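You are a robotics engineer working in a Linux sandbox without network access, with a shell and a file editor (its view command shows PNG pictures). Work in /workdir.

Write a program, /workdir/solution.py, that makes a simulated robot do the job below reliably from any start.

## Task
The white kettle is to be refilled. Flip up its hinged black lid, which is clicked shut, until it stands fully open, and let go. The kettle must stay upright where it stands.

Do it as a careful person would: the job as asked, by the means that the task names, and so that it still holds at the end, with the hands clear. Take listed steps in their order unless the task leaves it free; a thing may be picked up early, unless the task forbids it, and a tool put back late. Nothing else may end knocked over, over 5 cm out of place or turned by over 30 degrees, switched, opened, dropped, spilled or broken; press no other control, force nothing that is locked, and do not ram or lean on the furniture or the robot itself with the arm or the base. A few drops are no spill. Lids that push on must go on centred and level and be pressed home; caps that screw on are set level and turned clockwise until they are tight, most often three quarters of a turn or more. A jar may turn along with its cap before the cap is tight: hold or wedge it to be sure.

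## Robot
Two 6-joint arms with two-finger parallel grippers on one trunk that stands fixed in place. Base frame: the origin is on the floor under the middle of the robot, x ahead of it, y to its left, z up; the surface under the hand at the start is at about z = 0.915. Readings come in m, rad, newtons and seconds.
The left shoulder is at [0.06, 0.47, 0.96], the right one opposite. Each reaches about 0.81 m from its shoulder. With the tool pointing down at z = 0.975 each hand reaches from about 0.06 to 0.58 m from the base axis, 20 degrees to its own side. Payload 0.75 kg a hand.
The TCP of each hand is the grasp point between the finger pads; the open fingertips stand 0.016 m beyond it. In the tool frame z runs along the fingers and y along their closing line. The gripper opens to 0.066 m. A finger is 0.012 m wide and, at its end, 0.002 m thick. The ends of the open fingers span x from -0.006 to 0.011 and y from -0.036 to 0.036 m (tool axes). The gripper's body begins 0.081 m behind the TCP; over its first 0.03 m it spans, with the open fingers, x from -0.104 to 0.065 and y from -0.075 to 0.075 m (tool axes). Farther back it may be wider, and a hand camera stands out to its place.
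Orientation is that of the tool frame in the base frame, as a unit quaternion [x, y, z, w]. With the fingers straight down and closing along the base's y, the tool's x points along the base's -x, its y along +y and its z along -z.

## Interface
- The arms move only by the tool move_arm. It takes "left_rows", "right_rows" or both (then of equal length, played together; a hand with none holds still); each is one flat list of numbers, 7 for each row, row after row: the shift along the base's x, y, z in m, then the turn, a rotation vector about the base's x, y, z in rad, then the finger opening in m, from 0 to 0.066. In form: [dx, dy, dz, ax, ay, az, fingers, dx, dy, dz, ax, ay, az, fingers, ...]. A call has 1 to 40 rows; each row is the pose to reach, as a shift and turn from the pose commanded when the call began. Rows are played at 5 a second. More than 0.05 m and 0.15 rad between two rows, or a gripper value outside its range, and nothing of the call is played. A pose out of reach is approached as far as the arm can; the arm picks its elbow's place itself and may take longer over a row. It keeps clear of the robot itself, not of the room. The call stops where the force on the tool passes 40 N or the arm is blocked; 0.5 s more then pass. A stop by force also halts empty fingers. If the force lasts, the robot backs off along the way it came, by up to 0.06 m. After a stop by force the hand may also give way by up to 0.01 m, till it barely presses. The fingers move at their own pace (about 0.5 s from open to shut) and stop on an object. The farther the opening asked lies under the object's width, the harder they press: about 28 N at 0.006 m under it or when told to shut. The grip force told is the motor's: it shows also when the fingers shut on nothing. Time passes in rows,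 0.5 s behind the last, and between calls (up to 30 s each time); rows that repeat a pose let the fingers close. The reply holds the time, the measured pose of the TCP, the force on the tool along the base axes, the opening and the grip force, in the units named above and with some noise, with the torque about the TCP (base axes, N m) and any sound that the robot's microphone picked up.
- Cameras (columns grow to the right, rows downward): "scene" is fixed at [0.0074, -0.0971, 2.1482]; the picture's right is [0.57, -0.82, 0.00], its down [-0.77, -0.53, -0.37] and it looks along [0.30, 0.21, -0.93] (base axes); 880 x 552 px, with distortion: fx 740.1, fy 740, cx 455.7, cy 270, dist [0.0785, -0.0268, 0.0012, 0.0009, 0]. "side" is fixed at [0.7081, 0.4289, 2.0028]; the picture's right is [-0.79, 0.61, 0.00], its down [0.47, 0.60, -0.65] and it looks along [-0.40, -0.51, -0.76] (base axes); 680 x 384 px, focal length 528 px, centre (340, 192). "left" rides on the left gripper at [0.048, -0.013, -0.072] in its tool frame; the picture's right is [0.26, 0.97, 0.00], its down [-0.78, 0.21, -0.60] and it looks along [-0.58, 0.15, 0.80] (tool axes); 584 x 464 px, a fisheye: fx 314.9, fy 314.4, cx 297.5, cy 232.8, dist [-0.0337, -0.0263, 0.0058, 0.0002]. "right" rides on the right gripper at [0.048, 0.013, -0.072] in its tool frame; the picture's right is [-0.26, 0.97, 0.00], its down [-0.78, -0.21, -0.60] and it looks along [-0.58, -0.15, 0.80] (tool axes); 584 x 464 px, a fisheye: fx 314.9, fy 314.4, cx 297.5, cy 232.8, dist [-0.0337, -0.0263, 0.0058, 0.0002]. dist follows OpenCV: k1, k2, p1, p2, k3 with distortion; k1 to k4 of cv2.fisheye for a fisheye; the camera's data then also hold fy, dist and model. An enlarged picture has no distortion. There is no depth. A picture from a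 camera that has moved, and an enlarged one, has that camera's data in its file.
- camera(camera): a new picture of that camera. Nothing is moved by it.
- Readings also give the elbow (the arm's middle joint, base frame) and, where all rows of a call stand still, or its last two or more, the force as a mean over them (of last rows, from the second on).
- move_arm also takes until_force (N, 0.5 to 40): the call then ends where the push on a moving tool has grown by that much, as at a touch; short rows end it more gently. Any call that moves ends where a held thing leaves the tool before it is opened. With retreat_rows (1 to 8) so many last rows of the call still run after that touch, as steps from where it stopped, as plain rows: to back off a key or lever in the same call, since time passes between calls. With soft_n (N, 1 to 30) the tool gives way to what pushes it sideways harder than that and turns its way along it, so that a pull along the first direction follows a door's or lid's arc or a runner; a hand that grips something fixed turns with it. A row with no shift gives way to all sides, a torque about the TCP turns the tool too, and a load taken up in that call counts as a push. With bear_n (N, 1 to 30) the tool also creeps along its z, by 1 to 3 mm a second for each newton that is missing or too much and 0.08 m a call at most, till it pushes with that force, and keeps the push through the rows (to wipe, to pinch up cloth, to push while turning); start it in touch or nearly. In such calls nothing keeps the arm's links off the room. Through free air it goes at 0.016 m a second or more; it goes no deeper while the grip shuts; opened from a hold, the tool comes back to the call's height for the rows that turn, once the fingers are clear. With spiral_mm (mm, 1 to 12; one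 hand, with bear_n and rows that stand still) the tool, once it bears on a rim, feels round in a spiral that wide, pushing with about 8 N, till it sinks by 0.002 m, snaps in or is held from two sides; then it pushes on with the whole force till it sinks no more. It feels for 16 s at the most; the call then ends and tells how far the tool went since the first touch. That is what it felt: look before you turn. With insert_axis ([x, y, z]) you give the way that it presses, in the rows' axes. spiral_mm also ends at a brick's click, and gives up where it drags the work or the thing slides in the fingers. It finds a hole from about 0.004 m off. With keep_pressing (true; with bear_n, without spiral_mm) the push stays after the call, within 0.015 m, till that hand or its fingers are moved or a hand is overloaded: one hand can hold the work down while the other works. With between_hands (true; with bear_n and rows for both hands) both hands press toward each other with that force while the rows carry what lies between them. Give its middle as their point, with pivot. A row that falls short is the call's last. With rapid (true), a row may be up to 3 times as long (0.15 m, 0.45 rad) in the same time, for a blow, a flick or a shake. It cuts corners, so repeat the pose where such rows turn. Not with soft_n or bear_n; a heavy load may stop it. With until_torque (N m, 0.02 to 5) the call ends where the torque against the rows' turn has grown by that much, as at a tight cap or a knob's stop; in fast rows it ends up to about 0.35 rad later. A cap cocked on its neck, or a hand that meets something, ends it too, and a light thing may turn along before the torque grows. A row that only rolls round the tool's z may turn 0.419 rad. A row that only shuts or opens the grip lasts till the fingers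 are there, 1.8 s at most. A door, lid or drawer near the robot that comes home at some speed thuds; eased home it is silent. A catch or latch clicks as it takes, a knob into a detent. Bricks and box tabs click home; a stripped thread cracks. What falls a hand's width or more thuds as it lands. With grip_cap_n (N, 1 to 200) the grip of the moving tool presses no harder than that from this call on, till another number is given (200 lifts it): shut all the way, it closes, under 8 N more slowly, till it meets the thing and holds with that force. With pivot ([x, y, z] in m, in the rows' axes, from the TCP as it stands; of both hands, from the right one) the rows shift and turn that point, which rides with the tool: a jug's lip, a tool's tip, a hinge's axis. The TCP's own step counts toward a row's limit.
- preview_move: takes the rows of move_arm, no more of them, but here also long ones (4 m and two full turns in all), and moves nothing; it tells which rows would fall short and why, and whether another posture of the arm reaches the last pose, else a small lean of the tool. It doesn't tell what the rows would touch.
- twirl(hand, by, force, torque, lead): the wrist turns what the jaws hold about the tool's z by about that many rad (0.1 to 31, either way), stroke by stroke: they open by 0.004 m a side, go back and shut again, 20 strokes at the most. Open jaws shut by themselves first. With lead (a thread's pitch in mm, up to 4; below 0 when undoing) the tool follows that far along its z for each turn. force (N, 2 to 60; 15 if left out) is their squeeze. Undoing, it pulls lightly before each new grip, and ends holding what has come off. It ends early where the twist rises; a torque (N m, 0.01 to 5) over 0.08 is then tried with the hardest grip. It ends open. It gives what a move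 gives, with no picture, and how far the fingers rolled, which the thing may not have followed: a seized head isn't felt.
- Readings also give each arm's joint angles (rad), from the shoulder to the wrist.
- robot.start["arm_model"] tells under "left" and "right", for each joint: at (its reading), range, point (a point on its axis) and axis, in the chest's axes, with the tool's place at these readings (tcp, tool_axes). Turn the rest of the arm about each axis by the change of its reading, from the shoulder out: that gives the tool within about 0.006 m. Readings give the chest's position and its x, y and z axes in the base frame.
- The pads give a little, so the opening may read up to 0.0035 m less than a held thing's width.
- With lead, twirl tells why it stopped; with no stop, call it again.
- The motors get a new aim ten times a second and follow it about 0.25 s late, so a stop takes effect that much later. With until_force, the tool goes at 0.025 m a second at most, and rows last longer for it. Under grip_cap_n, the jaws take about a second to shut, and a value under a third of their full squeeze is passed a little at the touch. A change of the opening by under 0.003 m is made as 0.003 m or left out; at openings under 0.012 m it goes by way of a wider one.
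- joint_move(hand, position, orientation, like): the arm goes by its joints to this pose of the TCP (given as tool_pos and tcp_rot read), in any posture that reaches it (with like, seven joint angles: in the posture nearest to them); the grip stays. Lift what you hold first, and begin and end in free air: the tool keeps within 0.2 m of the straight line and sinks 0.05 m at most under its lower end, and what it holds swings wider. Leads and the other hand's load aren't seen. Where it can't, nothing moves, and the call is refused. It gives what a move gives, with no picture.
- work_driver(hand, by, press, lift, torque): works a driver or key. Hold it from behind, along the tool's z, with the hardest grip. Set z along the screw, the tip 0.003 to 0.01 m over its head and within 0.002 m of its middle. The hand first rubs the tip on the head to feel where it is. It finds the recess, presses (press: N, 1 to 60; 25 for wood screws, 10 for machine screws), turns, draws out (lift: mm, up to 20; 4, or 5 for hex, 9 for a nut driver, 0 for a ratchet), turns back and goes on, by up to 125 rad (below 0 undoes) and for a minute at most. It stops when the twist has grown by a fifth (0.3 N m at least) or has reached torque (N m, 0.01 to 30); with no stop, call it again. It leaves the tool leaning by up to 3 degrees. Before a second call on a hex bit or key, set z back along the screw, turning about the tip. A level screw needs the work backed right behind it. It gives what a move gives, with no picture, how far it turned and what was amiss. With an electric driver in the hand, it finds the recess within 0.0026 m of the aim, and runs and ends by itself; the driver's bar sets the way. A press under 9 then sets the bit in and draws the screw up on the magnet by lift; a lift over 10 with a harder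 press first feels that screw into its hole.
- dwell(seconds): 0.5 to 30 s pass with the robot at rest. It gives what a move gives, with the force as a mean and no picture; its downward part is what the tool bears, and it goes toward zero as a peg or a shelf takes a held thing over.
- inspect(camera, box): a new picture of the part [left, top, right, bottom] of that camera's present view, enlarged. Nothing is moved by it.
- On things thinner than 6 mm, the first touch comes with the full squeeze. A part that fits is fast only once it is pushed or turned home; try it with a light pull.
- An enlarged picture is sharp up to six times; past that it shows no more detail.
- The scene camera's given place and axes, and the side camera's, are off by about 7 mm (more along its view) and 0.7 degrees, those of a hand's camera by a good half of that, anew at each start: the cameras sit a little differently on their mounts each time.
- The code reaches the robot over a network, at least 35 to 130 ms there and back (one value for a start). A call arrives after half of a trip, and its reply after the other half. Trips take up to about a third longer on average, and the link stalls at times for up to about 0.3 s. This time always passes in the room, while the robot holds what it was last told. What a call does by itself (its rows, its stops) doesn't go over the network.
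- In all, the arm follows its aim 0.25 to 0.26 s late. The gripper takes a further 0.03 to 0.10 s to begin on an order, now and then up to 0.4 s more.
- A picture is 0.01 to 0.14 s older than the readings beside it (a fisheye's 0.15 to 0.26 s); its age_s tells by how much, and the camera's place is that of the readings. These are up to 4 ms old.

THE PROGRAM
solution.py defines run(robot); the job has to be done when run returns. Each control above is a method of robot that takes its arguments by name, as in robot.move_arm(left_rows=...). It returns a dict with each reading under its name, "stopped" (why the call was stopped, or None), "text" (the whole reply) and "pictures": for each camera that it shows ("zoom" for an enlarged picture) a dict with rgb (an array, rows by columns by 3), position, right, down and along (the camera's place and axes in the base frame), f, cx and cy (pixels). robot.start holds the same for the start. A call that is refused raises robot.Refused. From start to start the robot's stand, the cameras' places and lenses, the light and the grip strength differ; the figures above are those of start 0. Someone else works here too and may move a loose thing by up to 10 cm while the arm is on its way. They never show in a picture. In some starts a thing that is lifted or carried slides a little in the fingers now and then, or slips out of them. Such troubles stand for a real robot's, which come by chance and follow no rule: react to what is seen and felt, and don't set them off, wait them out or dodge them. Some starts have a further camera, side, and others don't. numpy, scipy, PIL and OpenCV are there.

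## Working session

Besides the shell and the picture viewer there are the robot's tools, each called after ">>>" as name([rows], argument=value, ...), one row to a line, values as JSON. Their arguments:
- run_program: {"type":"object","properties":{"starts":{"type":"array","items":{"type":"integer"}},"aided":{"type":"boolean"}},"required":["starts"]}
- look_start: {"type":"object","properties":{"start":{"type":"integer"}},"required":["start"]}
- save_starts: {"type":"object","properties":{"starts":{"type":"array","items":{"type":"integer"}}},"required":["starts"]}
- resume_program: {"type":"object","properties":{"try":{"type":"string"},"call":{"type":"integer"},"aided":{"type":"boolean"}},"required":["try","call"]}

Start 0 reads:
t: 0.0
left_tool_pos: [0.3005, 0.47, 1.158]
left_tcp_rot: [-0.001, 1.0, 0.001, -0.003]
left_force: [-0.4, -0.2, 0.2]
left_moment: [-0.04, -0.03, 0.01]
left_grip_width: 0.066
left_grasp_force: 0.1
left_joint angles: [0.002, -0.337, 0.0, 1.585, -0.002, 1.901, 0.002]
left_elbow: [0.0169, 0.47, 1.2631]
right_tool_pos: [0.3003, -0.4702, 1.1583]
right_tcp_rot: [0.001, 1.0, -0.001, -0.003]
right_force: [-0.8, -0.3, -0.1]
right_moment: [0.02, -0.01, 0.05]
right_grip_width: 0.066
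right_grasp_force: 0.0
right_joint angles: [0.002, -0.337, 0.0, 1.585, -0.002, 1.901, 0.002]
right_elbow: [0.0167, -0.47, 1.263]
chest position: [0.0002, -0.0, 0.96]
chest axes: [[1.0, 0.0, 0.0], [0.0, 1.0, 0.0], [0.0, 0.0, 1.0]]
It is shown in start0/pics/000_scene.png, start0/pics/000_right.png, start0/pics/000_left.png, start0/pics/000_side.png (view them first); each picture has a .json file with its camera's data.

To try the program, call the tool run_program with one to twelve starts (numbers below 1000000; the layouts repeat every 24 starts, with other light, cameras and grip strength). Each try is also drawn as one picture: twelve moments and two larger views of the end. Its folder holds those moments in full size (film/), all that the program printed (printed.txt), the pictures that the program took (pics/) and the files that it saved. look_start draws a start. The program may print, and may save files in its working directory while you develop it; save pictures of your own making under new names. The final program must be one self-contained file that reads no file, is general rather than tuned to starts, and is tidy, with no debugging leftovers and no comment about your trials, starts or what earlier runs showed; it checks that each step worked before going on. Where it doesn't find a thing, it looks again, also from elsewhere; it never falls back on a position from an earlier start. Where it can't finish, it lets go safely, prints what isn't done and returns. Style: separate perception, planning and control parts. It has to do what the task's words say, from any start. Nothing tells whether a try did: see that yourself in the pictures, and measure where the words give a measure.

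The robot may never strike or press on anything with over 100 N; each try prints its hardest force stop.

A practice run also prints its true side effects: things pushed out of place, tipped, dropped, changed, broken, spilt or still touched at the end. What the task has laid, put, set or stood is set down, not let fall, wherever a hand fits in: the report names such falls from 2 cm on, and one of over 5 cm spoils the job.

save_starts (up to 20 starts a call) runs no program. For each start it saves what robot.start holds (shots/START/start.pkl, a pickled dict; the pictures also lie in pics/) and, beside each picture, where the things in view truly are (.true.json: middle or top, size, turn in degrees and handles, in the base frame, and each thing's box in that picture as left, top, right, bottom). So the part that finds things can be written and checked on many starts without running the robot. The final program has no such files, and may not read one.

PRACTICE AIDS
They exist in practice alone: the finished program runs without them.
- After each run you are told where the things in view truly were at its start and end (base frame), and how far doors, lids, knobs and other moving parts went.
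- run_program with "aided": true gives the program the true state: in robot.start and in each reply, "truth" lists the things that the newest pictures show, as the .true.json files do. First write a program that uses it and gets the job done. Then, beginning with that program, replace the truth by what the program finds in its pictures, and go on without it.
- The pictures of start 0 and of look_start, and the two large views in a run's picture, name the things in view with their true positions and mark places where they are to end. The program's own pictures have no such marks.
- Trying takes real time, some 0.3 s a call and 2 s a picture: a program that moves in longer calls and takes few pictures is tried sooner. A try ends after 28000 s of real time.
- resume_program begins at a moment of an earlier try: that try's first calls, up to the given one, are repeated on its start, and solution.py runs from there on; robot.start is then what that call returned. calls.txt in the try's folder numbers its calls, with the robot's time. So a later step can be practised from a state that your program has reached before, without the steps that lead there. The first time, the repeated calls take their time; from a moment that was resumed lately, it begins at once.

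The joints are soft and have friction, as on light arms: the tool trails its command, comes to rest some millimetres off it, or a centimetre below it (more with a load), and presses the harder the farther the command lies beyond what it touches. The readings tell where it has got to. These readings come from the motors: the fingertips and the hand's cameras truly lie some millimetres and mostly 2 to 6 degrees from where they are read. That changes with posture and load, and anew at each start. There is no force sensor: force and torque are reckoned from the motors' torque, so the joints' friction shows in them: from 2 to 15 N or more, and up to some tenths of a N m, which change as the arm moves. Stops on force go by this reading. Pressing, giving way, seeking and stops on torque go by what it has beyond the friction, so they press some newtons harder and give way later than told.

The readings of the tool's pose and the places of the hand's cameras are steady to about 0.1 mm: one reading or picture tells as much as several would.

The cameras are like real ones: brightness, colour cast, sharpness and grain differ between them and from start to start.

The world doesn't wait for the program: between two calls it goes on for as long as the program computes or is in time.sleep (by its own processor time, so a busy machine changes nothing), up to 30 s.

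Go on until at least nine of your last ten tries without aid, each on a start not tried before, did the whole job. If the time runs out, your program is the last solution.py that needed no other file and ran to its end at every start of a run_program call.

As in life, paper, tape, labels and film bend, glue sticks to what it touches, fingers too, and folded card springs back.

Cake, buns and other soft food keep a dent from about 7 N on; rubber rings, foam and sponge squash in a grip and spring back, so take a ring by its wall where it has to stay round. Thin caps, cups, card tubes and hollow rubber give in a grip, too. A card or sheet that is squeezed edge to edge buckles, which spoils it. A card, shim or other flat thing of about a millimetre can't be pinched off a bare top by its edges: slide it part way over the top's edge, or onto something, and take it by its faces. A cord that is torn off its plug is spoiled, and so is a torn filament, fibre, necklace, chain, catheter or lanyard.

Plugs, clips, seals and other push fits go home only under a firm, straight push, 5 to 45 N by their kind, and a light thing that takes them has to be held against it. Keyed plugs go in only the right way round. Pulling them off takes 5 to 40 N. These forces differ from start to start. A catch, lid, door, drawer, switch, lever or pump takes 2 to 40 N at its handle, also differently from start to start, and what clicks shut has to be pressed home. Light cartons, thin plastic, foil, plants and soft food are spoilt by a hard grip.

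```bash
cd /workdir; ls -laR . | head -50; cat start0/pics/*.json; nproc; free -g; python3 -c "import numpy, scipy, cv2, PIL; print(numpy.__version__, scipy.__version__, cv2.__version__, PIL.__version__)"; pip list 2>/dev/null
```

```text
.:
total 16
drwxr-xr-x  4 agent agent 4096 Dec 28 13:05 .
drwxr-xr-x 22 root  root  4096 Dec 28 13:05 ..
drwxr-xr-x  2 agent agent 4096 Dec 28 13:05 pics
drwxr-xr-x  3 agent agent 4096 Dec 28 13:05 start0

./pics:
total 8
drwxr-xr-x 2 agent agent 4096 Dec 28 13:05 .
drwxr-xr-x 4 agent agent 4096 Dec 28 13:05 ..

./start0:
total 12
drwxr-xr-x 3 agent agent 4096 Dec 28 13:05 .
drwxr-xr-x 4 agent agent 4096 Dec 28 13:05 ..
drwxr-xr-x 2 agent agent 4096 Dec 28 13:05 pics

./start0/pics:
total 1752
drwxr-xr-x 2 agent agent   4096 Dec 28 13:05 .
drwxr-xr-x 3 agent agent   4096 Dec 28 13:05 ..
-rw-r--r-- 1 agent agent    275 Jan  1  1970 000_left.json
-rw-r--r-- 1 agent agent 291917 Jan  1  1970 000_left.png
-rw-r--r-- 1 agent agent    277 Jan  1  1970 000_right.json
-rw-r--r-- 1 agent agent 317440 Jan  1  1970 000_right.png
-rw-r--r-- 1 agent agent    277 Jan  1  1970 000_scene.json
-rw-r--r-- 1 agent agent 671872 Jan  1  1970 000_scene.png
-rw-r--r-- 1 agent agent    196 Jan  1  1970 000_side.json
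-rw-r--r-- 1 agent agent 478732 Jan  1  1970 000_side.png
{"position": [0.2533, 0.4566, 1.2311], "right": [-0.2596, 0.9658, 0.0023], "down": [0.7783, 0.2078, 0.5925], "along": [0.5717, 0.1556, -0.8056], "f": 314.9, "cx": 297.5, "cy": 232.8, "fy": 314.4, "dist": [-0.0337, -0.0263, 0.0058, 0.0002], "model": "fisheye", "age_s": 0.191}{"position": [0.253, -0.4566, 1.2311], "right": [0.2565, 0.9666, -0.0032], "down": [0.7787, -0.2047, 0.5932], "along": [0.5726, -0.1547, -0.8051], "f": 314.9, "cx": 297.5, "cy": 232.8, "fy": 314.4, "dist": [-0.0337, -0.0263, 0.0058, 0.0002], "model": "fisheye", "age_s": 0.238}{"position": [0.0074, -0.0971, 2.1482], "right": [0.5669, -0.8238, 0.0], "down": [-0.7669, -0.5278, -0.3652], "along": [0.3008, 0.2071, -0.9309], "f": 740.1, "cx": 455.7, "cy": 270.0, "fy": 740.0, "dist": [0.0785, -0.0268, 0.0012, 0.0009, 0], "model": "radial", "age_s": 0.102}{"position": [0.7081, 0.4289, 2.0028], "right": [-0.7905, 0.6125, 0.0], "down": [0.467, 0.6027, -0.647], "along": [-0.3963, -0.5115, -0.7625], "f": 527.5, "cx": 340.0, "cy": 192.0, "age_s": 0.117}2
               total        used        free      shared  buff/cache   available
Mem:               3           0           3           0           0           3
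Swap:              0           0           0
2.3.5 1.16.1 4.12.0 12.3.0
```

View /workdir/start0/pics/000_scene.png

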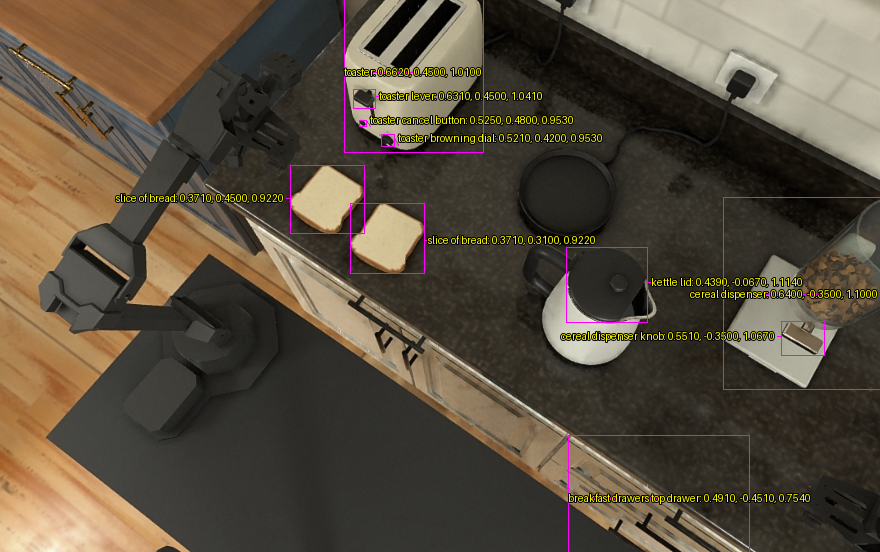

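View /workdir/start0/pics/000_right.png

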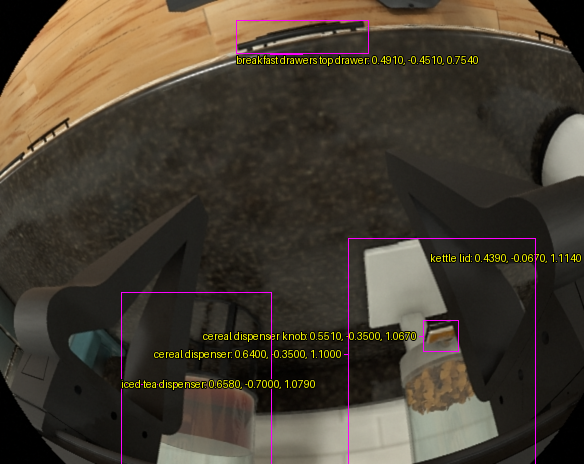

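View /workdir/start0/pics/000_left.png

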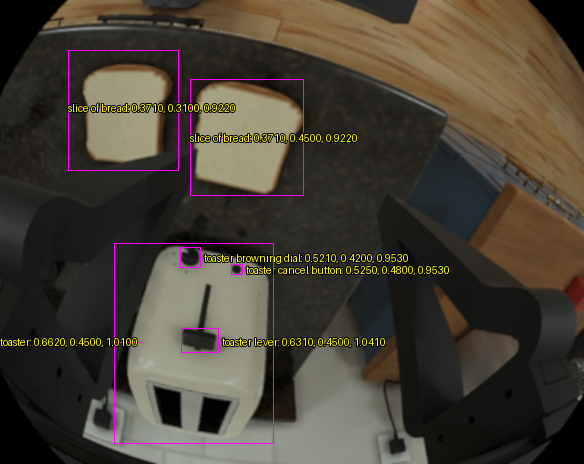

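View /workdir/start0/pics/000_side.png

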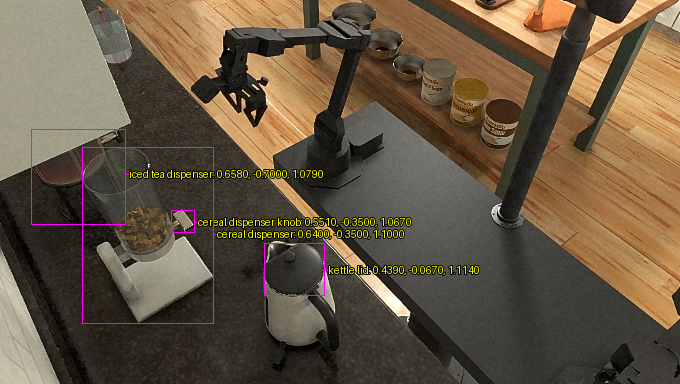

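>>> save_starts(starts=[0,1,2,3,4,5,6,7,8,9,10,11,12,13,14,15,16,17,18,19])

```text
shots/0: start.pkl, pics/000_scene.true.json, pics/000_right.true.json, pics/000_left.true.json, pics/000_side.true.json
shots/1: start.pkl, pics/000_scene.true.json, pics/000_right.true.json, pics/000_left.true.json, pics/000_side.true.json
shots/2: start.pkl, pics/000_scene.true.json, pics/000_right.true.json, pics/000_left.true.json, pics/000_side.true.json
shots/3: start.pkl, pics/000_scene.true.json, pics/000_right.true.json, pics/000_left.true.json, pics/000_side.true.json
shots/4: start.pkl, pics/000_scene.true.json, pics/000_right.true.json, pics/000_left.true.json, pics/000_side.true.json
shots/5: start.pkl, pics/000_scene.true.json, pics/000_right.true.json, pics/000_left.true.json, pics/000_side.true.json
shots/6: start.pkl, pics/000_scene.true.json, pics/000_right.true.json, pics/000_left.true.json, pics/000_side.true.json
shots/7: start.pkl, pics/000_scene.true.json, pics/000_right.true.json, pics/000_left.true.json, pics/000_side.true.json
shots/8: start.pkl, pics/000_scene.true.json, pics/000_right.true.json, pics/000_left.true.json, pics/000_side.true.json
shots/9: start.pkl, pics/000_scene.true.json, pics/000_right.true.json, pics/000_left.true.json, pics/000_side.true.json
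shots/10: start.pkl, pics/000_scene.true.json, pics/000_right.true.json, pics/000_left.true.json, pics/000_side.true.json
shots/11: start.pkl, pics/000_scene.true.json, pics/000_right.true.json, pics/000_left.true.json, pics/000_side.true.json
shots/12: start.pkl, pics/000_scene.true.json, pics/000_right.true.json, pics/000_left.true.json, pics/000_side.true.json
shots/13: start.pkl, pics/000_scene.true.json, pics/000_right.true.json, pics/000_left.true.json, pics/000_side.true.json
shots/14: start.pkl, pics/000_scene.true.json, pics/000_right.true.json, pics/000_left.true.json, pics/000_side.true.json
shots/15: start.pkl, pics/000_scene.true.json, pics/000_right.true.json, pics/000_left.true.json, pics/000_side.true.json
shots/16: start.pkl, pics/000_scene.true.json, pics/000_right.true.json, pics/000_left.true.json, pics/000_side.true.json
shots/17: start.pkl, pics/000_scene.true.json, pics/000_right.true.json, pics/000_left.true.json, pics/000_side.true.json
shots/18: start.pkl, pics/000_scene.true.json, pics/000_right.true.json, pics/000_left.true.json, pics/000_side.true.json
shots/19: start.pkl, pics/000_scene.true.json, pics/000_right.true.json, pics/000_left.true.json, pics/000_side.true.json
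```

>>> save_starts(starts=[20,21,22,23,24,25,26,27,28,29,30,31,32,33,34,35,36,37,38,39])

```text
shots/20: start.pkl, pics/000_scene.true.json, pics/000_right.true.json, pics/000_left.true.json, pics/000_side.true.json
shots/21: start.pkl, pics/000_scene.true.json, pics/000_right.true.json, pics/000_left.true.json, pics/000_side.true.json
shots/22: start.pkl, pics/000_scene.true.json, pics/000_right.true.json, pics/000_left.true.json, pics/000_side.true.json
shots/23: start.pkl, pics/000_scene.true.json, pics/000_right.true.json, pics/000_left.true.json, pics/000_side.true.json
shots/24: start.pkl, pics/000_scene.true.json, pics/000_right.true.json, pics/000_left.true.json, pics/000_side.true.json
shots/25: start.pkl, pics/000_scene.true.json, pics/000_right.true.json, pics/000_left.true.json, pics/000_side.true.json
shots/26: start.pkl, pics/000_scene.true.json, pics/000_right.true.json, pics/000_left.true.json, pics/000_side.true.json
shots/27: start.pkl, pics/000_scene.true.json, pics/000_right.true.json, pics/000_left.true.json, pics/000_side.true.json
shots/28: start.pkl, pics/000_scene.true.json, pics/000_right.true.json, pics/000_left.true.json, pics/000_side.true.json
shots/29: start.pkl, pics/000_scene.true.json, pics/000_right.true.json, pics/000_left.true.json, pics/000_side.true.json
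shots/30: start.pkl, pics/000_scene.true.json, pics/000_right.true.json, pics/000_left.true.json, pics/000_side.true.json
shots/31: start.pkl, pics/000_scene.true.json, pics/000_right.true.json, pics/000_left.true.json, pics/000_side.true.json
shots/32: start.pkl, pics/000_scene.true.json, pics/000_right.true.json, pics/000_left.true.json, pics/000_side.true.json
shots/33: start.pkl, pics/000_scene.true.json, pics/000_right.true.json, pics/000_left.true.json, pics/000_side.true.json
shots/34: start.pkl, pics/000_scene.true.json, pics/000_right.true.json, pics/000_left.true.json, pics/000_side.true.json
shots/35: start.pkl, pics/000_scene.true.json, pics/000_right.true.json, pics/000_left.true.json, pics/000_side.true.json
shots/36: start.pkl, pics/000_scene.true.json, pics/000_right.true.json, pics/000_left.true.json, pics/000_side.true.json
shots/37: start.pkl, pics/000_scene.true.json, pics/000_right.true.json, pics/000_left.true.json, pics/000_side.true.json
shots/38: start.pkl, pics/000_scene.true.json, pics/000_right.true.json, pics/000_left.true.json, pics/000_side.true.json
shots/39: start.pkl, pics/000_scene.true.json, pics/000_right.true.json, pics/000_left.true.json, pics/000_side.true.json
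```

```bash
cd /workdir; cat shots/0/pics/000_scene.true.json; echo; python3 -c "
import pickle
s=pickle.load(open('shots/0/start.pkl','rb'))
for k,v in s.items():
    if k=='pictures':
        for c,p in v.items(): print(c,{a:(b if a!='rgb' else b.shape) for a,b in p.items()})
    else: print(k,repr(v))
"
python3 - <<'E'
import json,pickle
for i in range(40):
    t=json.load(open(f'/workdir/shots/{i}/pics/000_scene.true.json'))
    s=pickle.load(open(f'/workdir/shots/{i}/start.pkl','rb'))
    items=t if isinstance(t,list) else t.get('things',t)
    print(i,[x for x in items if 'kettle' in json.dumps(x)], list(s['pictures']))
E
```

```text
{"time_s": 0.0, "things": [{"name": "kettle lid", "centre": [0.439, -0.067, 1.114], "handles": [[0.44, -0.083, 1.137]], "moves": "turns", "axis": [-1.0, 0.0, 0.0], "pivot": [0.44, -0.008, 1.114], "now": -0.0, "shut_open": [0.0, 82.0], "box": [566, 247, 647, 322]}, {"name": "slice of bread", "centre": [0.371, 0.45, 0.922], "corners": [[0.325, 0.501, 0.925], [0.322, 0.403, 0.922], [0.424, 0.407, 0.926], [0.422, 0.496, 0.925]], "top_z": 0.928, "box": [290, 165, 364, 233]}, {"name": "cereal dispenser knob", "centre": [0.551, -0.35, 1.067], "handles": [[0.548, -0.35, 1.067]], "moves": "turns", "axis": [1.0, 0.0, 0.0], "pivot": [0.576, -0.35, 1.067], "now": -0.0, "shut_open": [0.0, 360.0], "box": [781, 321, 824, 355]}, {"name": "slice of bread", "centre": [0.371, 0.31, 0.922], "corners": [[0.321, 0.357, 0.925], [0.326, 0.259, 0.922], [0.428, 0.272, 0.926], [0.418, 0.36, 0.925]], "top_z": 0.928, "box": [350, 203, 424, 273]}, {"name": "toaster cancel button", "centre": [0.525, 0.48, 0.953], "handles": [[0.523, 0.48, 0.953]], "moves": "slides", "axis": [1.0, 0.0, 0.0], "now": -0.0, "shut_open": [0.0, 0.002], "box": [359, 120, 366, 126]}, {"name":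 "toaster browning dial", "centre": [0.521, 0.42, 0.953], "handles": [[0.521, 0.42, 0.953]], "moves": "turns", "axis": [1.0, 0.0, 0.0], "pivot": [0.527, 0.42, 0.953], "now": 100.0, "shut_open": [0.0, 250.0], "box": [381, 134, 394, 146]}, {"name": "toaster lever", "centre": [0.631, 0.45, 1.041], "handles": [[0.512, 0.45, 1.078]], "moves": "slides", "axis": [0.0, 0.0, -1.0], "now": -0.0, "shut_open": [0.0, 0.076], "box": [353, 89, 375, 108]}, {"name": "cereal dispenser", "centre": [0.64, -0.35, 1.1], "size": [0.15, 0.19, 0.37], "yaw": -90.0, "tilt": 0, "foot_top_z": [0.915, 1.285], "box": [723, 197, 918, 389]}, {"name": "toaster", "centre": [0.662, 0.45, 1.01], "size": [0.17, 0.27, 0.19], "yaw": -90.0, "tilt": 0, "foot_top_z": [0.915, 1.105], "box": [344, -13, 483, 152]}, {"name": "iced tea dispenser", "centre": [0.658, -0.7, 1.079], "size": [0.179, 0.223, 0.331], "yaw": -90.0, "tilt": 0, "foot_top_z": [0.914, 1.245]}, {"name": "breakfast drawers top drawer", "centre": [0.491, -0.451, 0.754], "handles": [[0.261, -0.451, 0.778]], "moves": "slides", "axis": [-1.0, 0.0, 0.0], "now": 0.0, "shut_open": [0.0, 0.42], "box": [568, 435, 749, 557]}]}
stopped None
text 't: 0.0\nleft_tool_pos: [0.3005, 0.47, 1.158]\nleft_tcp_rot: [-0.001, 1.0, 0.001, -0.003]\nleft_force: [-0.4, -0.2, 0.2]\nleft_moment: [-0.04, -0.03, 0.01]\nleft_grip_width: 0.066\nleft_grasp_force: 0.1\nleft_joint angles: [0.002, -0.337, 0.0, 1.585, -0.002, 1.901, 0.002]\nleft_elbow: [0.0169, 0.47, 1.2631]\nright_tool_pos: [0.3003, -0.4702, 1.1583]\nright_tcp_rot: [0.001, 1.0, -0.001, -0.003]\nright_force: [-0.8, -0.3, -0.1]\nright_moment: [0.02, -0.01, 0.05]\nright_grip_width: 0.066\nright_grasp_force: 0.0\nright_joint angles: [0.002, -0.337, 0.0, 1.585, -0.002, 1.901, 0.002]\nright_elbow: [0.0167, -0.47, 1.263]\nchest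 position: [0.0002, -0.0, 0.96]\nchest axes: [[1.0, 0.0, 0.0], [0.0, 1.0, 0.0], [0.0, 0.0, 1.0]]'
t 0.0
left_tool_pos [0.3005, 0.47, 1.158]
left_tcp_rot [-0.001, 1.0, 0.001, -0.003]
left_force [-0.4, -0.2, 0.2]
left_moment [-0.04, -0.03, 0.01]
left_grip_width 0.066
left_grasp_force 0.1
left_joint angles [0.002, -0.337, 0.0, 1.585, -0.002, 1.901, 0.002]
left_elbow [0.0169, 0.47, 1.2631]
right_tool_pos [0.3003, -0.4702, 1.1583]
right_tcp_rot [0.001, 1.0, -0.001, -0.003]
right_force [-0.8, -0.3, -0.1]
right_moment [0.02, -0.01, 0.05]
right_grip_width 0.066
right_grasp_force 0.0
right_joint angles [0.002, -0.337, 0.0, 1.585, -0.002, 1.901, 0.002]
right_elbow [0.0167, -0.47, 1.263]
chest position [0.0002, -0.0, 0.96]
chest axes [[1.0, 0.0, 0.0], [0.0, 1.0, 0.0], [0.0, 0.0, 1.0]]
scene {'position': array([ 0.0074, -0.0971,  2.1482]), 'right': array([ 0.5669, -0.8238,  0.    ]), 'down': array([-0.7669, -0.5278, -0.3652]), 'along': array([ 0.3008,  0.2071, -0.9309]), 'f': 740.1, 'cx': 455.7, 'cy': 270.0, 'fy': 740.0, 'dist': array([ 0.0785, -0.0268,  0.0012,  0.0009,  0.    ]), 'model': 'radial', 'age_s': 0.102, 'rgb': (552, 880, 3)}
right {'position': array([ 0.253 , -0.4566,  1.2311]), 'right': array([ 0.2565,  0.9666, -0.0032]), 'down': array([ 0.7787, -0.2047,  0.5932]), 'along': array([ 0.5726, -0.1547, -0.8051]), 'f': 314.9, 'cx': 297.5, 'cy': 232.8, 'fy': 314.4, 'dist': array([-0.0337, -0.0263,  0.0058,  0.0002]), 'model': 'fisheye', 'age_s': 0.238, 'rgb': (464, 584, 3)}
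left {'position': array([0.2533, 0.4566, 1.2311]), 'right': array([-0.2596,  0.9658,  0.0023]), 'down': array([0.7783, 0.2078, 0.5925]), 'along': array([ 0.5717,  0.1556, -0.8056]), 'f': 314.9, 'cx': 297.5, 'cy': 232.8, 'fy': 314.4, 'dist': array([-0.0337, -0.0263,  0.0058,  0.0002]), 'model': 'fisheye', 'age_s': 0.191, 'rgb': (464, 584, 3)}
side {'position': array([0.7081, 0.4289, 2.0028]), 'right': array([-0.7905,  0.6125,  0.    ]), 'down': array([ 0.467 ,  0.6027, -0.647 ]), 'along': array([-0.3963, -0.5115, -0.7625]), 'f': 527.5, 'cx': 340.0, 'cy': 192.0, 'age_s': 0.117, 'rgb': (384, 680, 3)}
arm_model {'left': {'at': [0.00157, -0.33598, 0.0, 1.58476, -0.00175, 1.90031, 0.00262], 'range': [[-3.05433, 3.05433], [-1.81514, 1.22173], [0.0, 0.0], [0.03491, 3.10669], [-3.05433, 3.05433], [-1.8326, 2.19911], [-3.05433, 3.05433]], 'point': [[0.06, 0.47, -0.048], [0.06, 0.47, 0.0], [0.06, 0.47, 0.0], [0.0173, 0.4701, 0.3029], [0.207, 0.4698, 0.3662], [0.3019, 0.4696, 0.3978], [0.3011, 0.4698, 0.2931]], 'axis': [[0.0, 0.0, -1.0], [0.0016, 1.0, 0.0], [0.0, 0.0, 0.0], [0.0016, 1.0, 0.0], [-0.9486, 0.0015, -0.3165], [0.001, 1.0, 0.0016], [0.0074, -0.0016, 1.0]], 'slides': [False, False, False, False, False, False, False], 'tcp': [0.3005, 0.4699, 0.1981], 'tool_axes': [[-1.0, -0.0024, 0.0066], [-0.0024, 1.0, 0.0016], [-0.0066, 0.0016, -1.0]]}, 'right': {'at': [0.00105, -0.33632, 0.0, 1.58458, -0.00157, 1.90049, 0.0014], 'range': [[-3.05433, 3.05433], [-1.81514, 1.22173], [0.0, 0.0], [0.03491, 3.10669], [-3.05433, 3.05433], [-1.8326, 2.19911], [-3.05433, 3.05433]], 'point': [[0.06, -0.47, -0.0481], [0.06, -0.47, 0.0], [0.06, -0.47, 0.0], [0.0172, -0.47, 0.3028], [0.2069, -0.4698, 0.3662], [0.3017, -0.4697, 0.3979], [0.301, -0.4699, 0.2932]], 'axis': [[0.0, 0.0, 1.0], [-0.0011, 1.0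, 0.0], [0.0, 0.0, 0.0], [-0.0011, 1.0, 0.0], [0.9484, 0.001, 0.317], [-0.0006, 1.0, -0.0015], [-0.0071, -0.0015, -1.0]], 'slides': [False, False, False, False, False, False, False], 'tcp': [0.3004, -0.47, 0.1982], 'tool_axes': [[-1.0, 0.0016, 0.0063], [0.0015, 1.0, -0.0015], [-0.0063, -0.0015, -1.0]]}}
0 [{'name': 'kettle lid', 'centre': [0.439, -0.067, 1.114], 'handles': [[0.44, -0.083, 1.137]], 'moves': 'turns', 'axis': [-1.0, 0.0, 0.0], 'pivot': [0.44, -0.008, 1.114], 'now': -0.0, 'shut_open': [0.0, 82.0], 'box': [566, 247, 647, 322]}] ['scene', 'right', 'left', 'side']
1 [{'name': 'kettle lid', 'centre': [0.439, 0.033, 1.114], 'handles': [[0.44, 0.017, 1.137]], 'moves': 'turns', 'axis': [-1.0, 0.0, 0.0], 'pivot': [0.44, 0.092, 1.114], 'now': -0.0, 'shut_open': [0.0, 82.0], 'box': [446, 218, 523, 292]}] ['scene', 'right', 'left', 'side']
2 [{'name': 'kettle lid', 'centre': [0.439, -0.017, 1.114], 'handles': [[0.44, -0.033, 1.137]], 'moves': 'turns', 'axis': [-1.0, 0.0, 0.0], 'pivot': [0.44, 0.042, 1.114], 'now': -0.0, 'shut_open': [0.0, 82.0], 'box': [413, 226, 489, 297]}] ['scene', 'right', 'left', 'side']
3 [{'name': 'kettle lid', 'centre': [0.439, -0.067, 1.114], 'handles': [[0.44, -0.083, 1.137]], 'moves': 'turns', 'axis': [-1.0, 0.0, 0.0], 'pivot': [0.44, -0.008, 1.114], 'now': -0.0, 'shut_open': [0.0, 82.0], 'box': [470, 226, 545, 299]}] ['scene', 'right', 'left', 'side']
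4 [{'name': 'kettle lid', 'centre': [0.439, 0.033, 1.114], 'handles': [[0.44, 0.017, 1.137]], 'moves': 'turns', 'axis': [-1.0, 0.0, 0.0], 'pivot': [0.44, 0.092, 1.114], 'now': -0.0, 'shut_open': [0.0, 82.0], 'box': [393, 226, 470, 298]}] ['scene', 'right', 'left', 'side']
5 [{'name': 'kettle lid', 'centre': [0.439, -0.017, 1.114], 'handles': [[0.44, -0.033, 1.137]], 'moves': 'turns', 'axis': [-1.0, 0.0, 0.0], 'pivot': [0.44, 0.042, 1.114], 'now': -0.0, 'shut_open': [0.0, 82.0], 'box': [376, 344, 462, 429]}] ['scene', 'right', 'left', 'side']
6 [{'name': 'kettle lid', 'centre': [0.439, -0.067, 1.114], 'handles': [[0.44, -0.083, 1.137]], 'moves': 'turns', 'axis': [-1.0, 0.0, 0.0], 'pivot': [0.44, -0.008, 1.114], 'now': -0.0, 'shut_open': [0.0, 82.0], 'box': [373, 357, 452, 442]}] ['scene', 'right', 'left', 'side']
7 [{'name': 'kettle lid', 'centre': [0.439, 0.033, 1.114], 'handles': [[0.44, 0.017, 1.137]], 'moves': 'turns', 'axis': [-1.0, 0.0, 0.0], 'pivot': [0.44, 0.092, 1.114], 'now': -0.0, 'shut_open': [0.0, 82.0], 'box': [424, 343, 505, 427]}] ['scene', 'right', 'left', 'side']
8 [{'name': 'kettle lid', 'centre': [0.439, -0.017, 1.114], 'handles': [[0.44, -0.033, 1.137]], 'moves': 'turns', 'axis': [-1.0, 0.0, 0.0], 'pivot': [0.44, 0.042, 1.114], 'now': -0.0, 'shut_open': [0.0, 82.0], 'box': [421, 368, 500, 453]}] ['scene', 'right', 'left', 'side']
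9 [{'name': 'kettle lid', 'centre': [0.439, -0.067, 1.114], 'handles': [[0.44, -0.083, 1.137]], 'moves': 'turns', 'axis': [-1.0, 0.0, 0.0], 'pivot': [0.44, -0.008, 1.114], 'now': -0.0, 'shut_open': [0.0, 82.0], 'box': [470, 228, 543, 299]}] ['scene', 'right', 'left', 'side']
10 [{'name': 'kettle lid', 'centre': [0.439, 0.033, 1.114], 'handles': [[0.44, 0.017, 1.137]], 'moves': 'turns', 'axis': [-1.0, 0.0, 0.0], 'pivot': [0.44, 0.092, 1.114], 'now': -0.0, 'shut_open': [0.0, 82.0], 'box': [391, 312, 471, 393]}] ['scene', 'right', 'left', 'side']
11 [{'name': 'kettle lid', 'centre': [0.439, -0.017, 1.114], 'handles': [[0.44, -0.033, 1.137]], 'moves': 'turns', 'axis': [-1.0, 0.0, 0.0], 'pivot': [0.44, 0.042, 1.114], 'now': -0.0, 'shut_open': [0.0, 82.0], 'box': [416, 217, 494, 288]}] ['scene', 'right', 'left', 'side']
12 [{'name': 'kettle lid', 'centre': [0.439, 0.033, 1.114], 'handles': [[0.44, 0.017, 1.137]], 'moves': 'turns', 'axis': [-1.0, 0.0, 0.0], 'pivot': [0.44, 0.092, 1.114], 'now': -0.0, 'shut_open': [0.0, 82.0], 'box': [536, 234, 617, 312]}] ['scene', 'right', 'left', 'side']
13 [{'name': 'kettle lid', 'centre': [0.439, -0.017, 1.114], 'handles': [[0.44, -0.033, 1.137]], 'moves': 'turns', 'axis': [-1.0, 0.0, 0.0], 'pivot': [0.44, 0.042, 1.114], 'now': -0.0, 'shut_open': [0.0, 82.0], 'box': [305, 221, 385, 296]}] ['scene', 'right', 'left', 'side']
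14 [{'name': 'kettle lid', 'centre': [0.439, -0.017, 1.114], 'handles': [[0.44, -0.033, 1.137]], 'moves': 'turns', 'axis': [-1.0, 0.0, 0.0], 'pivot': [0.44, 0.042, 1.114], 'now': -0.0, 'shut_open': [0.0, 82.0], 'box': [469, 188, 548, 265]}] ['scene', 'right', 'left', 'side']
15 [{'name': 'kettle lid', 'centre': [0.439, -0.017, 1.114], 'handles': [[0.44, -0.033, 1.137]], 'moves': 'turns', 'axis': [-1.0, 0.0, 0.0], 'pivot': [0.44, 0.042, 1.114], 'now': -0.0, 'shut_open': [0.0, 82.0], 'box': [394, 351, 476, 435]}] ['scene', 'right', 'left', 'side']
16 [{'name': 'kettle lid', 'centre': [0.439, -0.017, 1.114], 'handles': [[0.44, -0.033, 1.137]], 'moves': 'turns', 'axis': [-1.0, 0.0, 0.0], 'pivot': [0.44, 0.042, 1.114], 'now': -0.0, 'shut_open': [0.0, 82.0], 'box': [478, 224, 557, 298]}] ['scene', 'right', 'left', 'side']
17 [{'name': 'kettle lid', 'centre': [0.439, -0.017, 1.114], 'handles': [[0.44, -0.033, 1.137]], 'moves': 'turns', 'axis': [-1.0, 0.0, 0.0], 'pivot': [0.44, 0.042, 1.114], 'now': -0.0, 'shut_open': [0.0, 82.0], 'box': [425, 360, 512, 445]}] ['scene', 'right', 'left', 'side']
18 [{'name': 'kettle lid', 'centre': [0.439, -0.017, 1.114], 'handles': [[0.44, -0.033, 1.137]], 'moves': 'turns', 'axis': [-1.0, 0.0, 0.0], 'pivot': [0.44, 0.042, 1.114], 'now': -0.0, 'shut_open': [0.0, 82.0], 'box': [464, 215, 545, 293]}] ['scene', 'right', 'left', 'side']
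19 [{'name': 'kettle lid', 'centre': [0.439, -0.017, 1.114], 'handles': [[0.44, -0.033, 1.137]], 'moves': 'turns', 'axis': [-1.0, 0.0, 0.0], 'pivot': [0.44, 0.042, 1.114], 'now': -0.0, 'shut_open': [0.0, 82.0], 'box': [423, 346, 506, 430]}] ['scene', 'right', 'left', 'side']
20 [{'name': 'kettle lid', 'centre': [0.439, -0.017, 1.114], 'handles': [[0.44, -0.033, 1.137]], 'moves': 'turns', 'axis': [-1.0, 0.0, 0.0], 'pivot': [0.44, 0.042, 1.114], 'now': -0.0, 'shut_open': [0.0, 82.0], 'box': [443, 337, 527, 421]}] ['scene', 'right', 'left', 'side']
21 [{'name': 'kettle lid', 'centre': [0.439, -0.017, 1.114], 'handles': [[0.44, -0.033, 1.137]], 'moves': 'turns', 'axis': [-1.0, 0.0, 0.0], 'pivot': [0.44, 0.042, 1.114], 'now': -0.0, 'shut_open': [0.0, 82.0], 'box': [422, 372, 502, 457]}] ['scene', 'right', 'left', 'side']
22 [{'name': 'kettle lid', 'centre': [0.439, -0.017, 1.114], 'handles': [[0.44, -0.033, 1.137]], 'moves': 'turns', 'axis': [-1.0, 0.0, 0.0], 'pivot': [0.44, 0.042, 1.114], 'now': -0.0, 'shut_open': [0.0, 82.0], 'box': [403, 347, 479, 431]}] ['scene', 'right', 'left', 'side']
23 [{'name': 'kettle lid', 'centre': [0.439, -0.017, 1.114], 'handles': [[0.44, -0.033, 1.137]], 'moves': 'turns', 'axis': [-1.0, 0.0, 0.0], 'pivot': [0.44, 0.042, 1.114], 'now': -0.0, 'shut_open': [0.0, 82.0], 'box': [433, 362, 517, 447]}] ['scene', 'right', 'left', 'side']
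24 [{'name': 'kettle lid', 'centre': [0.439, -0.067, 1.114], 'handles': [[0.44, -0.083, 1.137]], 'moves': 'turns', 'axis': [-1.0, 0.0, 0.0], 'pivot': [0.44, -0.008, 1.114], 'now': -0.0, 'shut_open': [0.0, 82.0], 'box': [553, 266, 633, 343]}] ['scene', 'right', 'left', 'side']
25 [{'name': 'kettle lid', 'centre': [0.439, 0.033, 1.114], 'handles': [[0.44, 0.017, 1.137]], 'moves': 'turns', 'axis': [-1.0, 0.0, 0.0], 'pivot': [0.44, 0.092, 1.114], 'now': -0.0, 'shut_open': [0.0, 82.0], 'box': [484, 209, 564, 287]}] ['scene', 'right', 'left', 'side']
26 [{'name': 'kettle lid', 'centre': [0.439, -0.017, 1.114], 'handles': [[0.44, -0.033, 1.137]], 'moves': 'turns', 'axis': [-1.0, 0.0, 0.0], 'pivot': [0.44, 0.042, 1.114], 'now': -0.0, 'shut_open': [0.0, 82.0], 'box': [473, 200, 554, 277]}] ['scene', 'right', 'left', 'side']
27 [{'name': 'kettle lid', 'centre': [0.439, -0.067, 1.114], 'handles': [[0.44, -0.083, 1.137]], 'moves': 'turns', 'axis': [-1.0, 0.0, 0.0], 'pivot': [0.44, -0.008, 1.114], 'now': -0.0, 'shut_open': [0.0, 82.0], 'box': [465, 248, 537, 319]}] ['scene', 'right', 'left', 'side']
28 [{'name': 'kettle lid', 'centre': [0.439, 0.033, 1.114], 'handles': [[0.44, 0.017, 1.137]], 'moves': 'turns', 'axis': [-1.0, 0.0, 0.0], 'pivot': [0.44, 0.092, 1.114], 'now': -0.0, 'shut_open': [0.0, 82.0], 'box': [357, 309, 442, 393]}] ['scene', 'right', 'left', 'side']
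29 [{'name': 'kettle lid', 'centre': [0.439, -0.017, 1.114], 'handles': [[0.44, -0.033, 1.137]], 'moves': 'turns', 'axis': [-1.0, 0.0, 0.0], 'pivot': [0.44, 0.042, 1.114], 'now': -0.0, 'shut_open': [0.0, 82.0], 'box': [435, 220, 513, 294]}] ['scene', 'right', 'left', 'side']
30 [{'name': 'kettle lid', 'centre': [0.439, -0.067, 1.114], 'handles': [[0.44, -0.083, 1.137]], 'moves': 'turns', 'axis': [-1.0, 0.0, 0.0], 'pivot': [0.44, -0.008, 1.114], 'now': -0.0, 'shut_open': [0.0, 82.0], 'box': [400, 170, 479, 246]}] ['scene', 'right', 'left', 'side']
31 [{'name': 'kettle lid', 'centre': [0.439, 0.033, 1.114], 'handles': [[0.44, 0.017, 1.137]], 'moves': 'turns', 'axis': [-1.0, 0.0, 0.0], 'pivot': [0.44, 0.092, 1.114], 'now': -0.0, 'shut_open': [0.0, 82.0], 'box': [443, 364, 523, 449]}] ['scene', 'right', 'left', 'side']
32 [{'name': 'kettle lid', 'centre': [0.439, -0.017, 1.114], 'handles': [[0.44, -0.033, 1.137]], 'moves': 'turns', 'axis': [-1.0, 0.0, 0.0], 'pivot': [0.44, 0.042, 1.114], 'now': -0.0, 'shut_open': [0.0, 82.0], 'box': [423, 246, 496, 316]}] ['scene', 'right', 'left', 'side']
33 [{'name': 'kettle lid', 'centre': [0.439, -0.067, 1.114], 'handles': [[0.44, -0.083, 1.137]], 'moves': 'turns', 'axis': [-1.0, 0.0, 0.0], 'pivot': [0.44, -0.008, 1.114], 'now': -0.0, 'shut_open': [0.0, 82.0], 'box': [428, 184, 505, 260]}] ['scene', 'right', 'left', 'side']
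34 [{'name': 'kettle lid', 'centre': [0.439, 0.033, 1.114], 'handles': [[0.44, 0.017, 1.137]], 'moves': 'turns', 'axis': [-1.0, 0.0, 0.0], 'pivot': [0.44, 0.092, 1.114], 'now': -0.0, 'shut_open': [0.0, 82.0], 'box': [473, 364, 557, 450]}] ['scene', 'right', 'left', 'side']
35 [{'name': 'kettle lid', 'centre': [0.439, -0.017, 1.114], 'handles': [[0.44, -0.033, 1.137]], 'moves': 'turns', 'axis': [-1.0, 0.0, 0.0], 'pivot': [0.44, 0.042, 1.114], 'now': -0.0, 'shut_open': [0.0, 82.0], 'box': [419, 166, 497, 245]}] ['scene', 'right', 'left', 'side']
36 [{'name': 'kettle lid', 'centre': [0.439, 0.033, 1.114], 'handles': [[0.44, 0.017, 1.137]], 'moves': 'turns', 'axis': [-1.0, 0.0, 0.0], 'pivot': [0.44, 0.092, 1.114], 'now': -0.0, 'shut_open': [0.0, 82.0], 'box': [428, 347, 515, 433]}] ['scene', 'right', 'left', 'side']
37 [{'name': 'kettle lid', 'centre': [0.439, -0.017, 1.114], 'handles': [[0.44, -0.033, 1.137]], 'moves': 'turns', 'axis': [-1.0, 0.0, 0.0], 'pivot': [0.44, 0.042, 1.114], 'now': -0.0, 'shut_open': [0.0, 82.0], 'box': [461, 200, 542, 277]}] ['scene', 'right', 'left', 'side']
38 [{'name': 'kettle lid', 'centre': [0.439, -0.017, 1.114], 'handles': [[0.44, -0.033, 1.137]], 'moves': 'turns', 'axis': [-1.0, 0.0, 0.0], 'pivot': [0.44, 0.042, 1.114], 'now': -0.0, 'shut_open': [0.0, 82.0], 'box': [428, 225, 503, 297]}] ['scene', 'right', 'left', 'side']
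39 [{'name': 'kettle lid', 'centre': [0.439, -0.017, 1.114], 'handles': [[0.44, -0.033, 1.137]], 'moves': 'turns', 'axis': [-1.0, 0.0, 0.0], 'pivot': [0.44, 0.042, 1.114], 'now': -0.0, 'shut_open': [0.0, 82.0], 'box': [403, 163, 485, 242]}] ['scene', 'right', 'left', 'side']
```

```bash
cd /workdir; mkdir -p dev; python3 - <<'E'
import json,pickle,numpy as np
from PIL import Image
ims=[];crops=[];sides=[];sc=[]
for i in range(24):
    s=pickle.load(open(f'/workdir/shots/{i}/start.pkl','rb'))
    t=json.load(open(f'/workdir/shots/{i}/pics/000_scene.true.json'))
    b=[x for x in t['things'] if x['name']=='kettle lid'][0]['box']
    im=Image.fromarray(s['pictures']['scene']['rgb'])
    ims.append(im.resize((440,276)))
    cx,cy=(b[0]+b[2])//2,(b[1]+b[3])//2
    crops.append(im.crop((cx-110,cy-100,cx+110,cy+120)).resize((330,330),Image.LANCZOS))
    sides.append(Image.fromarray(s['pictures']['side']['rgb']).resize((440,248)))
    print(i,s['pictures']['scene']['position'],s['pictures']['scene']['along'],s['pictures']['side']['position'],s['left_tool_pos'],s['right_tool_pos'],s['chest position'],[x['name'] for x in t['things']])
def sheet(ims,n,name):
    w,h=ims[0].size
    S=Image.new('RGB',(w*n,h*((len(ims)+n-1)//n)))
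    for k,im in enumerate(ims): S.paste(im,((k%n)*w,(k//n)*h))
    S.save(name)
sheet(ims,4,'dev/sheet_scene.png');sheet(crops,6,'dev/sheet_crop.png');sheet(sides,4,'dev/sheet_side.png')
E
```

```text
0 [ 0.0074 -0.0971  2.1482] [ 0.3008  0.2071 -0.9309] [0.7081 0.4289 2.0028] [0.3005, 0.47, 1.158] [0.3003, -0.4702, 1.1583] [0.0002, -0.0, 0.96] ['kettle lid', 'slice of bread', 'cereal dispenser knob', 'slice of bread', 'toaster cancel button', 'toaster browning dial', 'toaster lever', 'cereal dispenser', 'toaster', 'iced tea dispenser', 'breakfast drawers top drawer']
1 [ 0.0713 -0.0095  2.1705] [ 0.2996  0.0658 -0.9518] [0.6902 0.6979 1.7585] [0.3006, 0.4698, 1.1576] [0.3004, -0.4702, 1.1585] [-0.0, -0.0001, 0.96] ['kettle lid', 'slice of bread', 'slice of bread', 'dispenser tap', 'toaster browning dial', 'toaster cancel button', 'cereal dispenser knob', 'toaster lever', 'toaster', 'iced tea dispenser', 'dispenser lid', 'cereal dispenser']
2 [-0.0293  0.0617  2.1387] [ 0.4078 -0.0643 -0.9108] [-0.1496  0.7107  2.232 ] [0.3003, 0.4702, 1.1585] [0.3004, -0.47, 1.1582] [-0.0, -0.0, 0.9601] ['kettle lid', 'slice of bread', 'slice of bread', 'toaster browning dial', 'dispenser tap', 'toaster cancel button', 'cereal dispenser knob', 'toaster lever', 'toaster', 'cereal dispenser', 'iced tea dispenser', 'dispenser lid']
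3 [ 0.0265 -0.0646  2.1576] [ 0.3464  0.0643 -0.9359] [-0.123  -0.7365  2.2262] [0.3005, 0.4704, 1.1577] [0.3004, -0.4697, 1.158] [0.0001, 0.0001, 0.9599] ['kettle lid', 'slice of bread', 'cereal dispenser knob', 'slice of bread', 'toaster cancel button', 'toaster browning dial', 'dispenser tap', 'toaster lever', 'cereal dispenser', 'toaster', 'iced tea dispenser', 'breakfast drawers top drawer']
4 [-0.044   0.0605  2.1281] [ 0.4266 -0.0598 -0.9025] [-0.3878  0.8079  1.9691] [0.3002, 0.4702, 1.1579] [0.3, -0.4701, 1.1584] [-0.0001, -0.0, 0.96] ['kettle lid', 'slice of bread', 'slice of bread', 'dispenser tap', 'toaster browning dial', 'toaster cancel button', 'cereal dispenser knob', 'toaster lever', 'toaster', 'iced tea dispenser', 'dispenser lid', 'cereal dispenser']
5 [0.5632 0.088  2.1692] [-0.2729 -0.0933 -0.9575] [-0.3216  0.8213  2.0262] [0.3003, 0.4699, 1.1576] [0.3006, -0.4702, 1.1581] [-0.0, -0.0001, 0.9598] ['kettle lid', 'slice of bread', 'slice of bread', 'toaster browning dial', 'toaster cancel button', 'dispenser tap', 'cereal dispenser knob', 'toaster lever', 'toaster', 'cereal dispenser', 'iced tea dispenser', 'dispenser lid']
6 [ 0.6632 -0.0033  2.1401] [-0.3788  0.0011 -0.9255] [0.6819 0.6235 1.8602] [0.3007, 0.4702, 1.1579] [0.3003, -0.4701, 1.1583] [-0.0002, 0.0001, 0.96] ['kettle lid', 'slice of bread', 'slice of bread', 'cereal dispenser knob', 'toaster cancel button', 'toaster browning dial', 'dispenser tap', 'toaster lever', 'cereal dispenser', 'toaster', 'iced tea dispenser', 'breakfast drawers top drawer']
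7 [0.5363 0.0033 2.1761] [-0.2491  0.0519 -0.9671] [0.4001 0.6151 1.9635] [0.3004, 0.4705, 1.1577] [0.3005, -0.4703, 1.1587] [0.0001, -0.0, 0.9598] ['kettle lid', 'slice of bread', 'slice of bread', 'dispenser tap', 'toaster browning dial', 'toaster cancel button', 'cereal dispenser knob', 'toaster lever', 'toaster', 'iced tea dispenser', 'dispenser lid', 'cereal dispenser']
8 [ 0.6507 -0.0332  2.1413] [-0.3695  0.0286 -0.9288] [-0.4804 -0.772   1.9119] [0.3007, 0.4705, 1.1581] [0.3005, -0.4702, 1.1581] [0.0001, 0.0002, 0.96] ['kettle lid', 'slice of bread', 'slice of bread', 'toaster browning dial', 'toaster cancel button', 'dispenser tap', 'cereal dispenser knob', 'toaster lever', 'toaster', 'cereal dispenser', 'iced tea dispenser', 'dispenser lid']
9 [-0.0047 -0.0206  2.1477] [ 0.3881  0.0215 -0.9214] [-0.2382 -0.7651  2.1366] [0.3002, 0.4697, 1.1586] [0.3007, -0.4699, 1.1582] [0.0, -0.0001, 0.9599] ['kettle lid', 'slice of bread', 'cereal dispenser knob', 'slice of bread', 'toaster cancel button', 'toaster browning dial', 'dispenser tap', 'toaster lever', 'cereal dispenser', 'toaster', 'iced tea dispenser', 'breakfast drawers top drawer']
10 [0.3575 0.0534 2.204 ] [-0.0471 -0.0098 -0.9988] [-0.0168 -0.5359  1.9601] [0.3004, 0.4696, 1.1578] [0.3004, -0.4695, 1.158] [0.0, 0.0, 0.96] ['kettle lid', 'slice of bread', 'slice of bread', 'dispenser tap', 'toaster browning dial', 'toaster cancel button', 'cereal dispenser knob', 'toaster lever', 'iced tea dispenser', 'toaster', 'dispenser lid', 'cereal dispenser']
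11 [-0.0338  0.0933  2.1332] [ 0.4012 -0.0883 -0.9117] [-0.2226 -0.5957  2.2726] [0.3006, 0.4699, 1.1581] [0.3003, -0.47, 1.158] [-0.0002, 0.0002, 0.9601] ['kettle lid', 'slice of bread', 'slice of bread', 'toaster browning dial', 'toaster cancel button', 'dispenser tap', 'cereal dispenser knob', 'toaster lever', 'toaster', 'cereal dispenser', 'iced tea dispenser', 'dispenser lid']
12 [ 0.0911 -0.0687  2.1739] [ 0.2099  0.2106 -0.9548] [-0.1531 -0.6244  1.7766] [0.3006, 0.4705, 1.1576] [0.3006, -0.4705, 1.1582] [0.0001, 0.0001, 0.9601] ['kettle lid', 'slice of bread', 'slice of bread', 'dispenser tap', 'toaster browning dial', 'toaster cancel button', 'cereal dispenser knob', 'toaster lever', 'toaster', 'iced tea dispenser', 'dispenser lid', 'cereal dispenser']
13 [0.0659 0.0661 2.1685] [ 0.2334 -0.1831 -0.955 ] [0.7552 0.3421 2.0187] [0.3005, 0.4702, 1.1575] [0.3001, -0.4703, 1.1584] [-0.0001, -0.0, 0.96] ['kettle lid', 'slice of bread', 'slice of bread', 'toaster browning dial', 'toaster cancel button', 'dispenser tap', 'cereal dispenser knob', 'toaster lever', 'toaster', 'cereal dispenser', 'iced tea dispenser']
14 [ 0.1935 -0.0344  2.1959] [ 0.1541  0.0535 -0.9866] [-0.3435 -0.9015  1.8976] [0.3006, 0.4703, 1.1585] [0.3007, -0.4705, 1.1584] [-0.0001, 0.0001, 0.9599] ['kettle lid', 'slice of bread', 'slice of bread', 'toaster browning dial', 'toaster cancel button', 'dispenser tap', 'cereal dispenser knob', 'toaster lever', 'toaster', 'cereal dispenser', 'iced tea dispenser', 'dispenser lid']
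15 [0.5946 0.0495 2.1584] [-0.3102 -0.0436 -0.9497] [ 0.0569 -0.7142  1.8082] [0.3004, 0.4705, 1.1582] [0.3007, -0.4706, 1.1584] [-0.0001, 0.0001, 0.9598] ['kettle lid', 'slice of bread', 'slice of bread', 'toaster browning dial', 'toaster cancel button', 'dispenser tap', 'cereal dispenser knob', 'toaster lever', 'toaster', 'cereal dispenser', 'iced tea dispenser', 'dispenser lid']
16 [ 0.1379 -0.0938  2.1787] [ 0.2189  0.1274 -0.9674] [-0.209  -0.6177  2.2677] [0.3006, 0.4703, 1.1575] [0.3004, -0.4698, 1.1584] [-0.0001, -0.0001, 0.9599] ['kettle lid', 'slice of bread', 'slice of bread', 'toaster browning dial', 'toaster cancel button', 'dispenser tap', 'cereal dispenser knob', 'toaster lever', 'toaster', 'cereal dispenser', 'iced tea dispenser', 'dispenser lid']
17 [ 0.5584 -0.1027  2.1667] [-0.2686  0.1302 -0.9544] [-0.0983  0.5724  1.8802] [0.3, 0.4701, 1.1579] [0.3004, -0.4701, 1.1583] [-0.0001, -0.0, 0.96] ['kettle lid', 'slice of bread', 'slice of bread', 'toaster browning dial', 'toaster cancel button', 'dispenser tap', 'cereal dispenser knob', 'toaster lever', 'toaster', 'cereal dispenser', 'iced tea dispenser']
18 [ 0.1438 -0.0519  2.1891] [ 0.2122  0.075  -0.9743] [-0.1757  0.697   2.2312] [0.3003, 0.4698, 1.1581] [0.3007, -0.4698, 1.1583] [0.0001, 0.0002, 0.9599] ['kettle lid', 'slice of bread', 'slice of bread', 'toaster browning dial', 'toaster cancel button', 'dispenser tap', 'cereal dispenser knob', 'toaster lever', 'toaster', 'cereal dispenser', 'iced tea dispenser', 'dispenser lid']
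19 [ 0.4702 -0.0286  2.1944] [-0.1796  0.047  -0.9826] [-0.1046 -0.6787  1.7559] [0.3005, 0.4698, 1.1585] [0.3006, -0.4699, 1.1588] [0.0, -0.0002, 0.9599] ['kettle lid', 'slice of bread', 'slice of bread', 'toaster browning dial', 'toaster cancel button', 'dispenser tap', 'cereal dispenser knob', 'toaster lever', 'toaster', 'cereal dispenser', 'iced tea dispenser', 'dispenser lid']
20 [ 0.4015 -0.0514  2.2004] [-0.0982  0.0764 -0.9922] [-0.1582  0.5999  1.8059] [0.3003, 0.4697, 1.1579] [0.3006, -0.4704, 1.1582] [0.0001, 0.0001, 0.96] ['kettle lid', 'slice of bread', 'slice of bread', 'toaster browning dial', 'toaster cancel button', 'dispenser tap', 'cereal dispenser knob', 'toaster lever', 'toaster', 'cereal dispenser', 'iced tea dispenser', 'dispenser lid']
21 [ 0.6849 -0.0365  2.1264] [-0.4048  0.031  -0.9139] [0.0166 0.7046 1.799 ] [0.3002, 0.4703, 1.1584] [0.3004, -0.4703, 1.1586] [0.0001, 0.0, 0.9601] ['kettle lid', 'slice of bread', 'slice of bread', 'toaster browning dial', 'toaster cancel button', 'dispenser tap', 'cereal dispenser knob', 'toaster lever', 'toaster', 'cereal dispenser', 'iced tea dispenser', 'dispenser lid']
22 [0.567  0.0078 2.1665] [-0.2828 -0.0028 -0.9592] [0.0341 1.0139 1.9979] [0.3004, 0.4703, 1.1582] [0.3008, -0.4698, 1.1585] [0.0001, 0.0, 0.9602] ['kettle lid', 'slice of bread', 'slice of bread', 'toaster browning dial', 'toaster cancel button', 'dispenser tap', 'cereal dispenser knob', 'toaster lever', 'toaster', 'cereal dispenser', 'iced tea dispenser', 'dispenser lid']
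23 [ 0.6552 -0.0876  2.1349] [-0.3788  0.0758 -0.9224] [0.0936 0.7473 1.7774] [0.3001, 0.4702, 1.1577] [0.3004, -0.4702, 1.1586] [0.0001, 0.0002, 0.96] ['kettle lid', 'slice of bread', 'slice of bread', 'toaster browning dial', 'toaster cancel button', 'dispenser tap', 'cereal dispenser knob', 'toaster lever', 'toaster', 'cereal dispenser', 'iced tea dispenser', 'dispenser lid']
```

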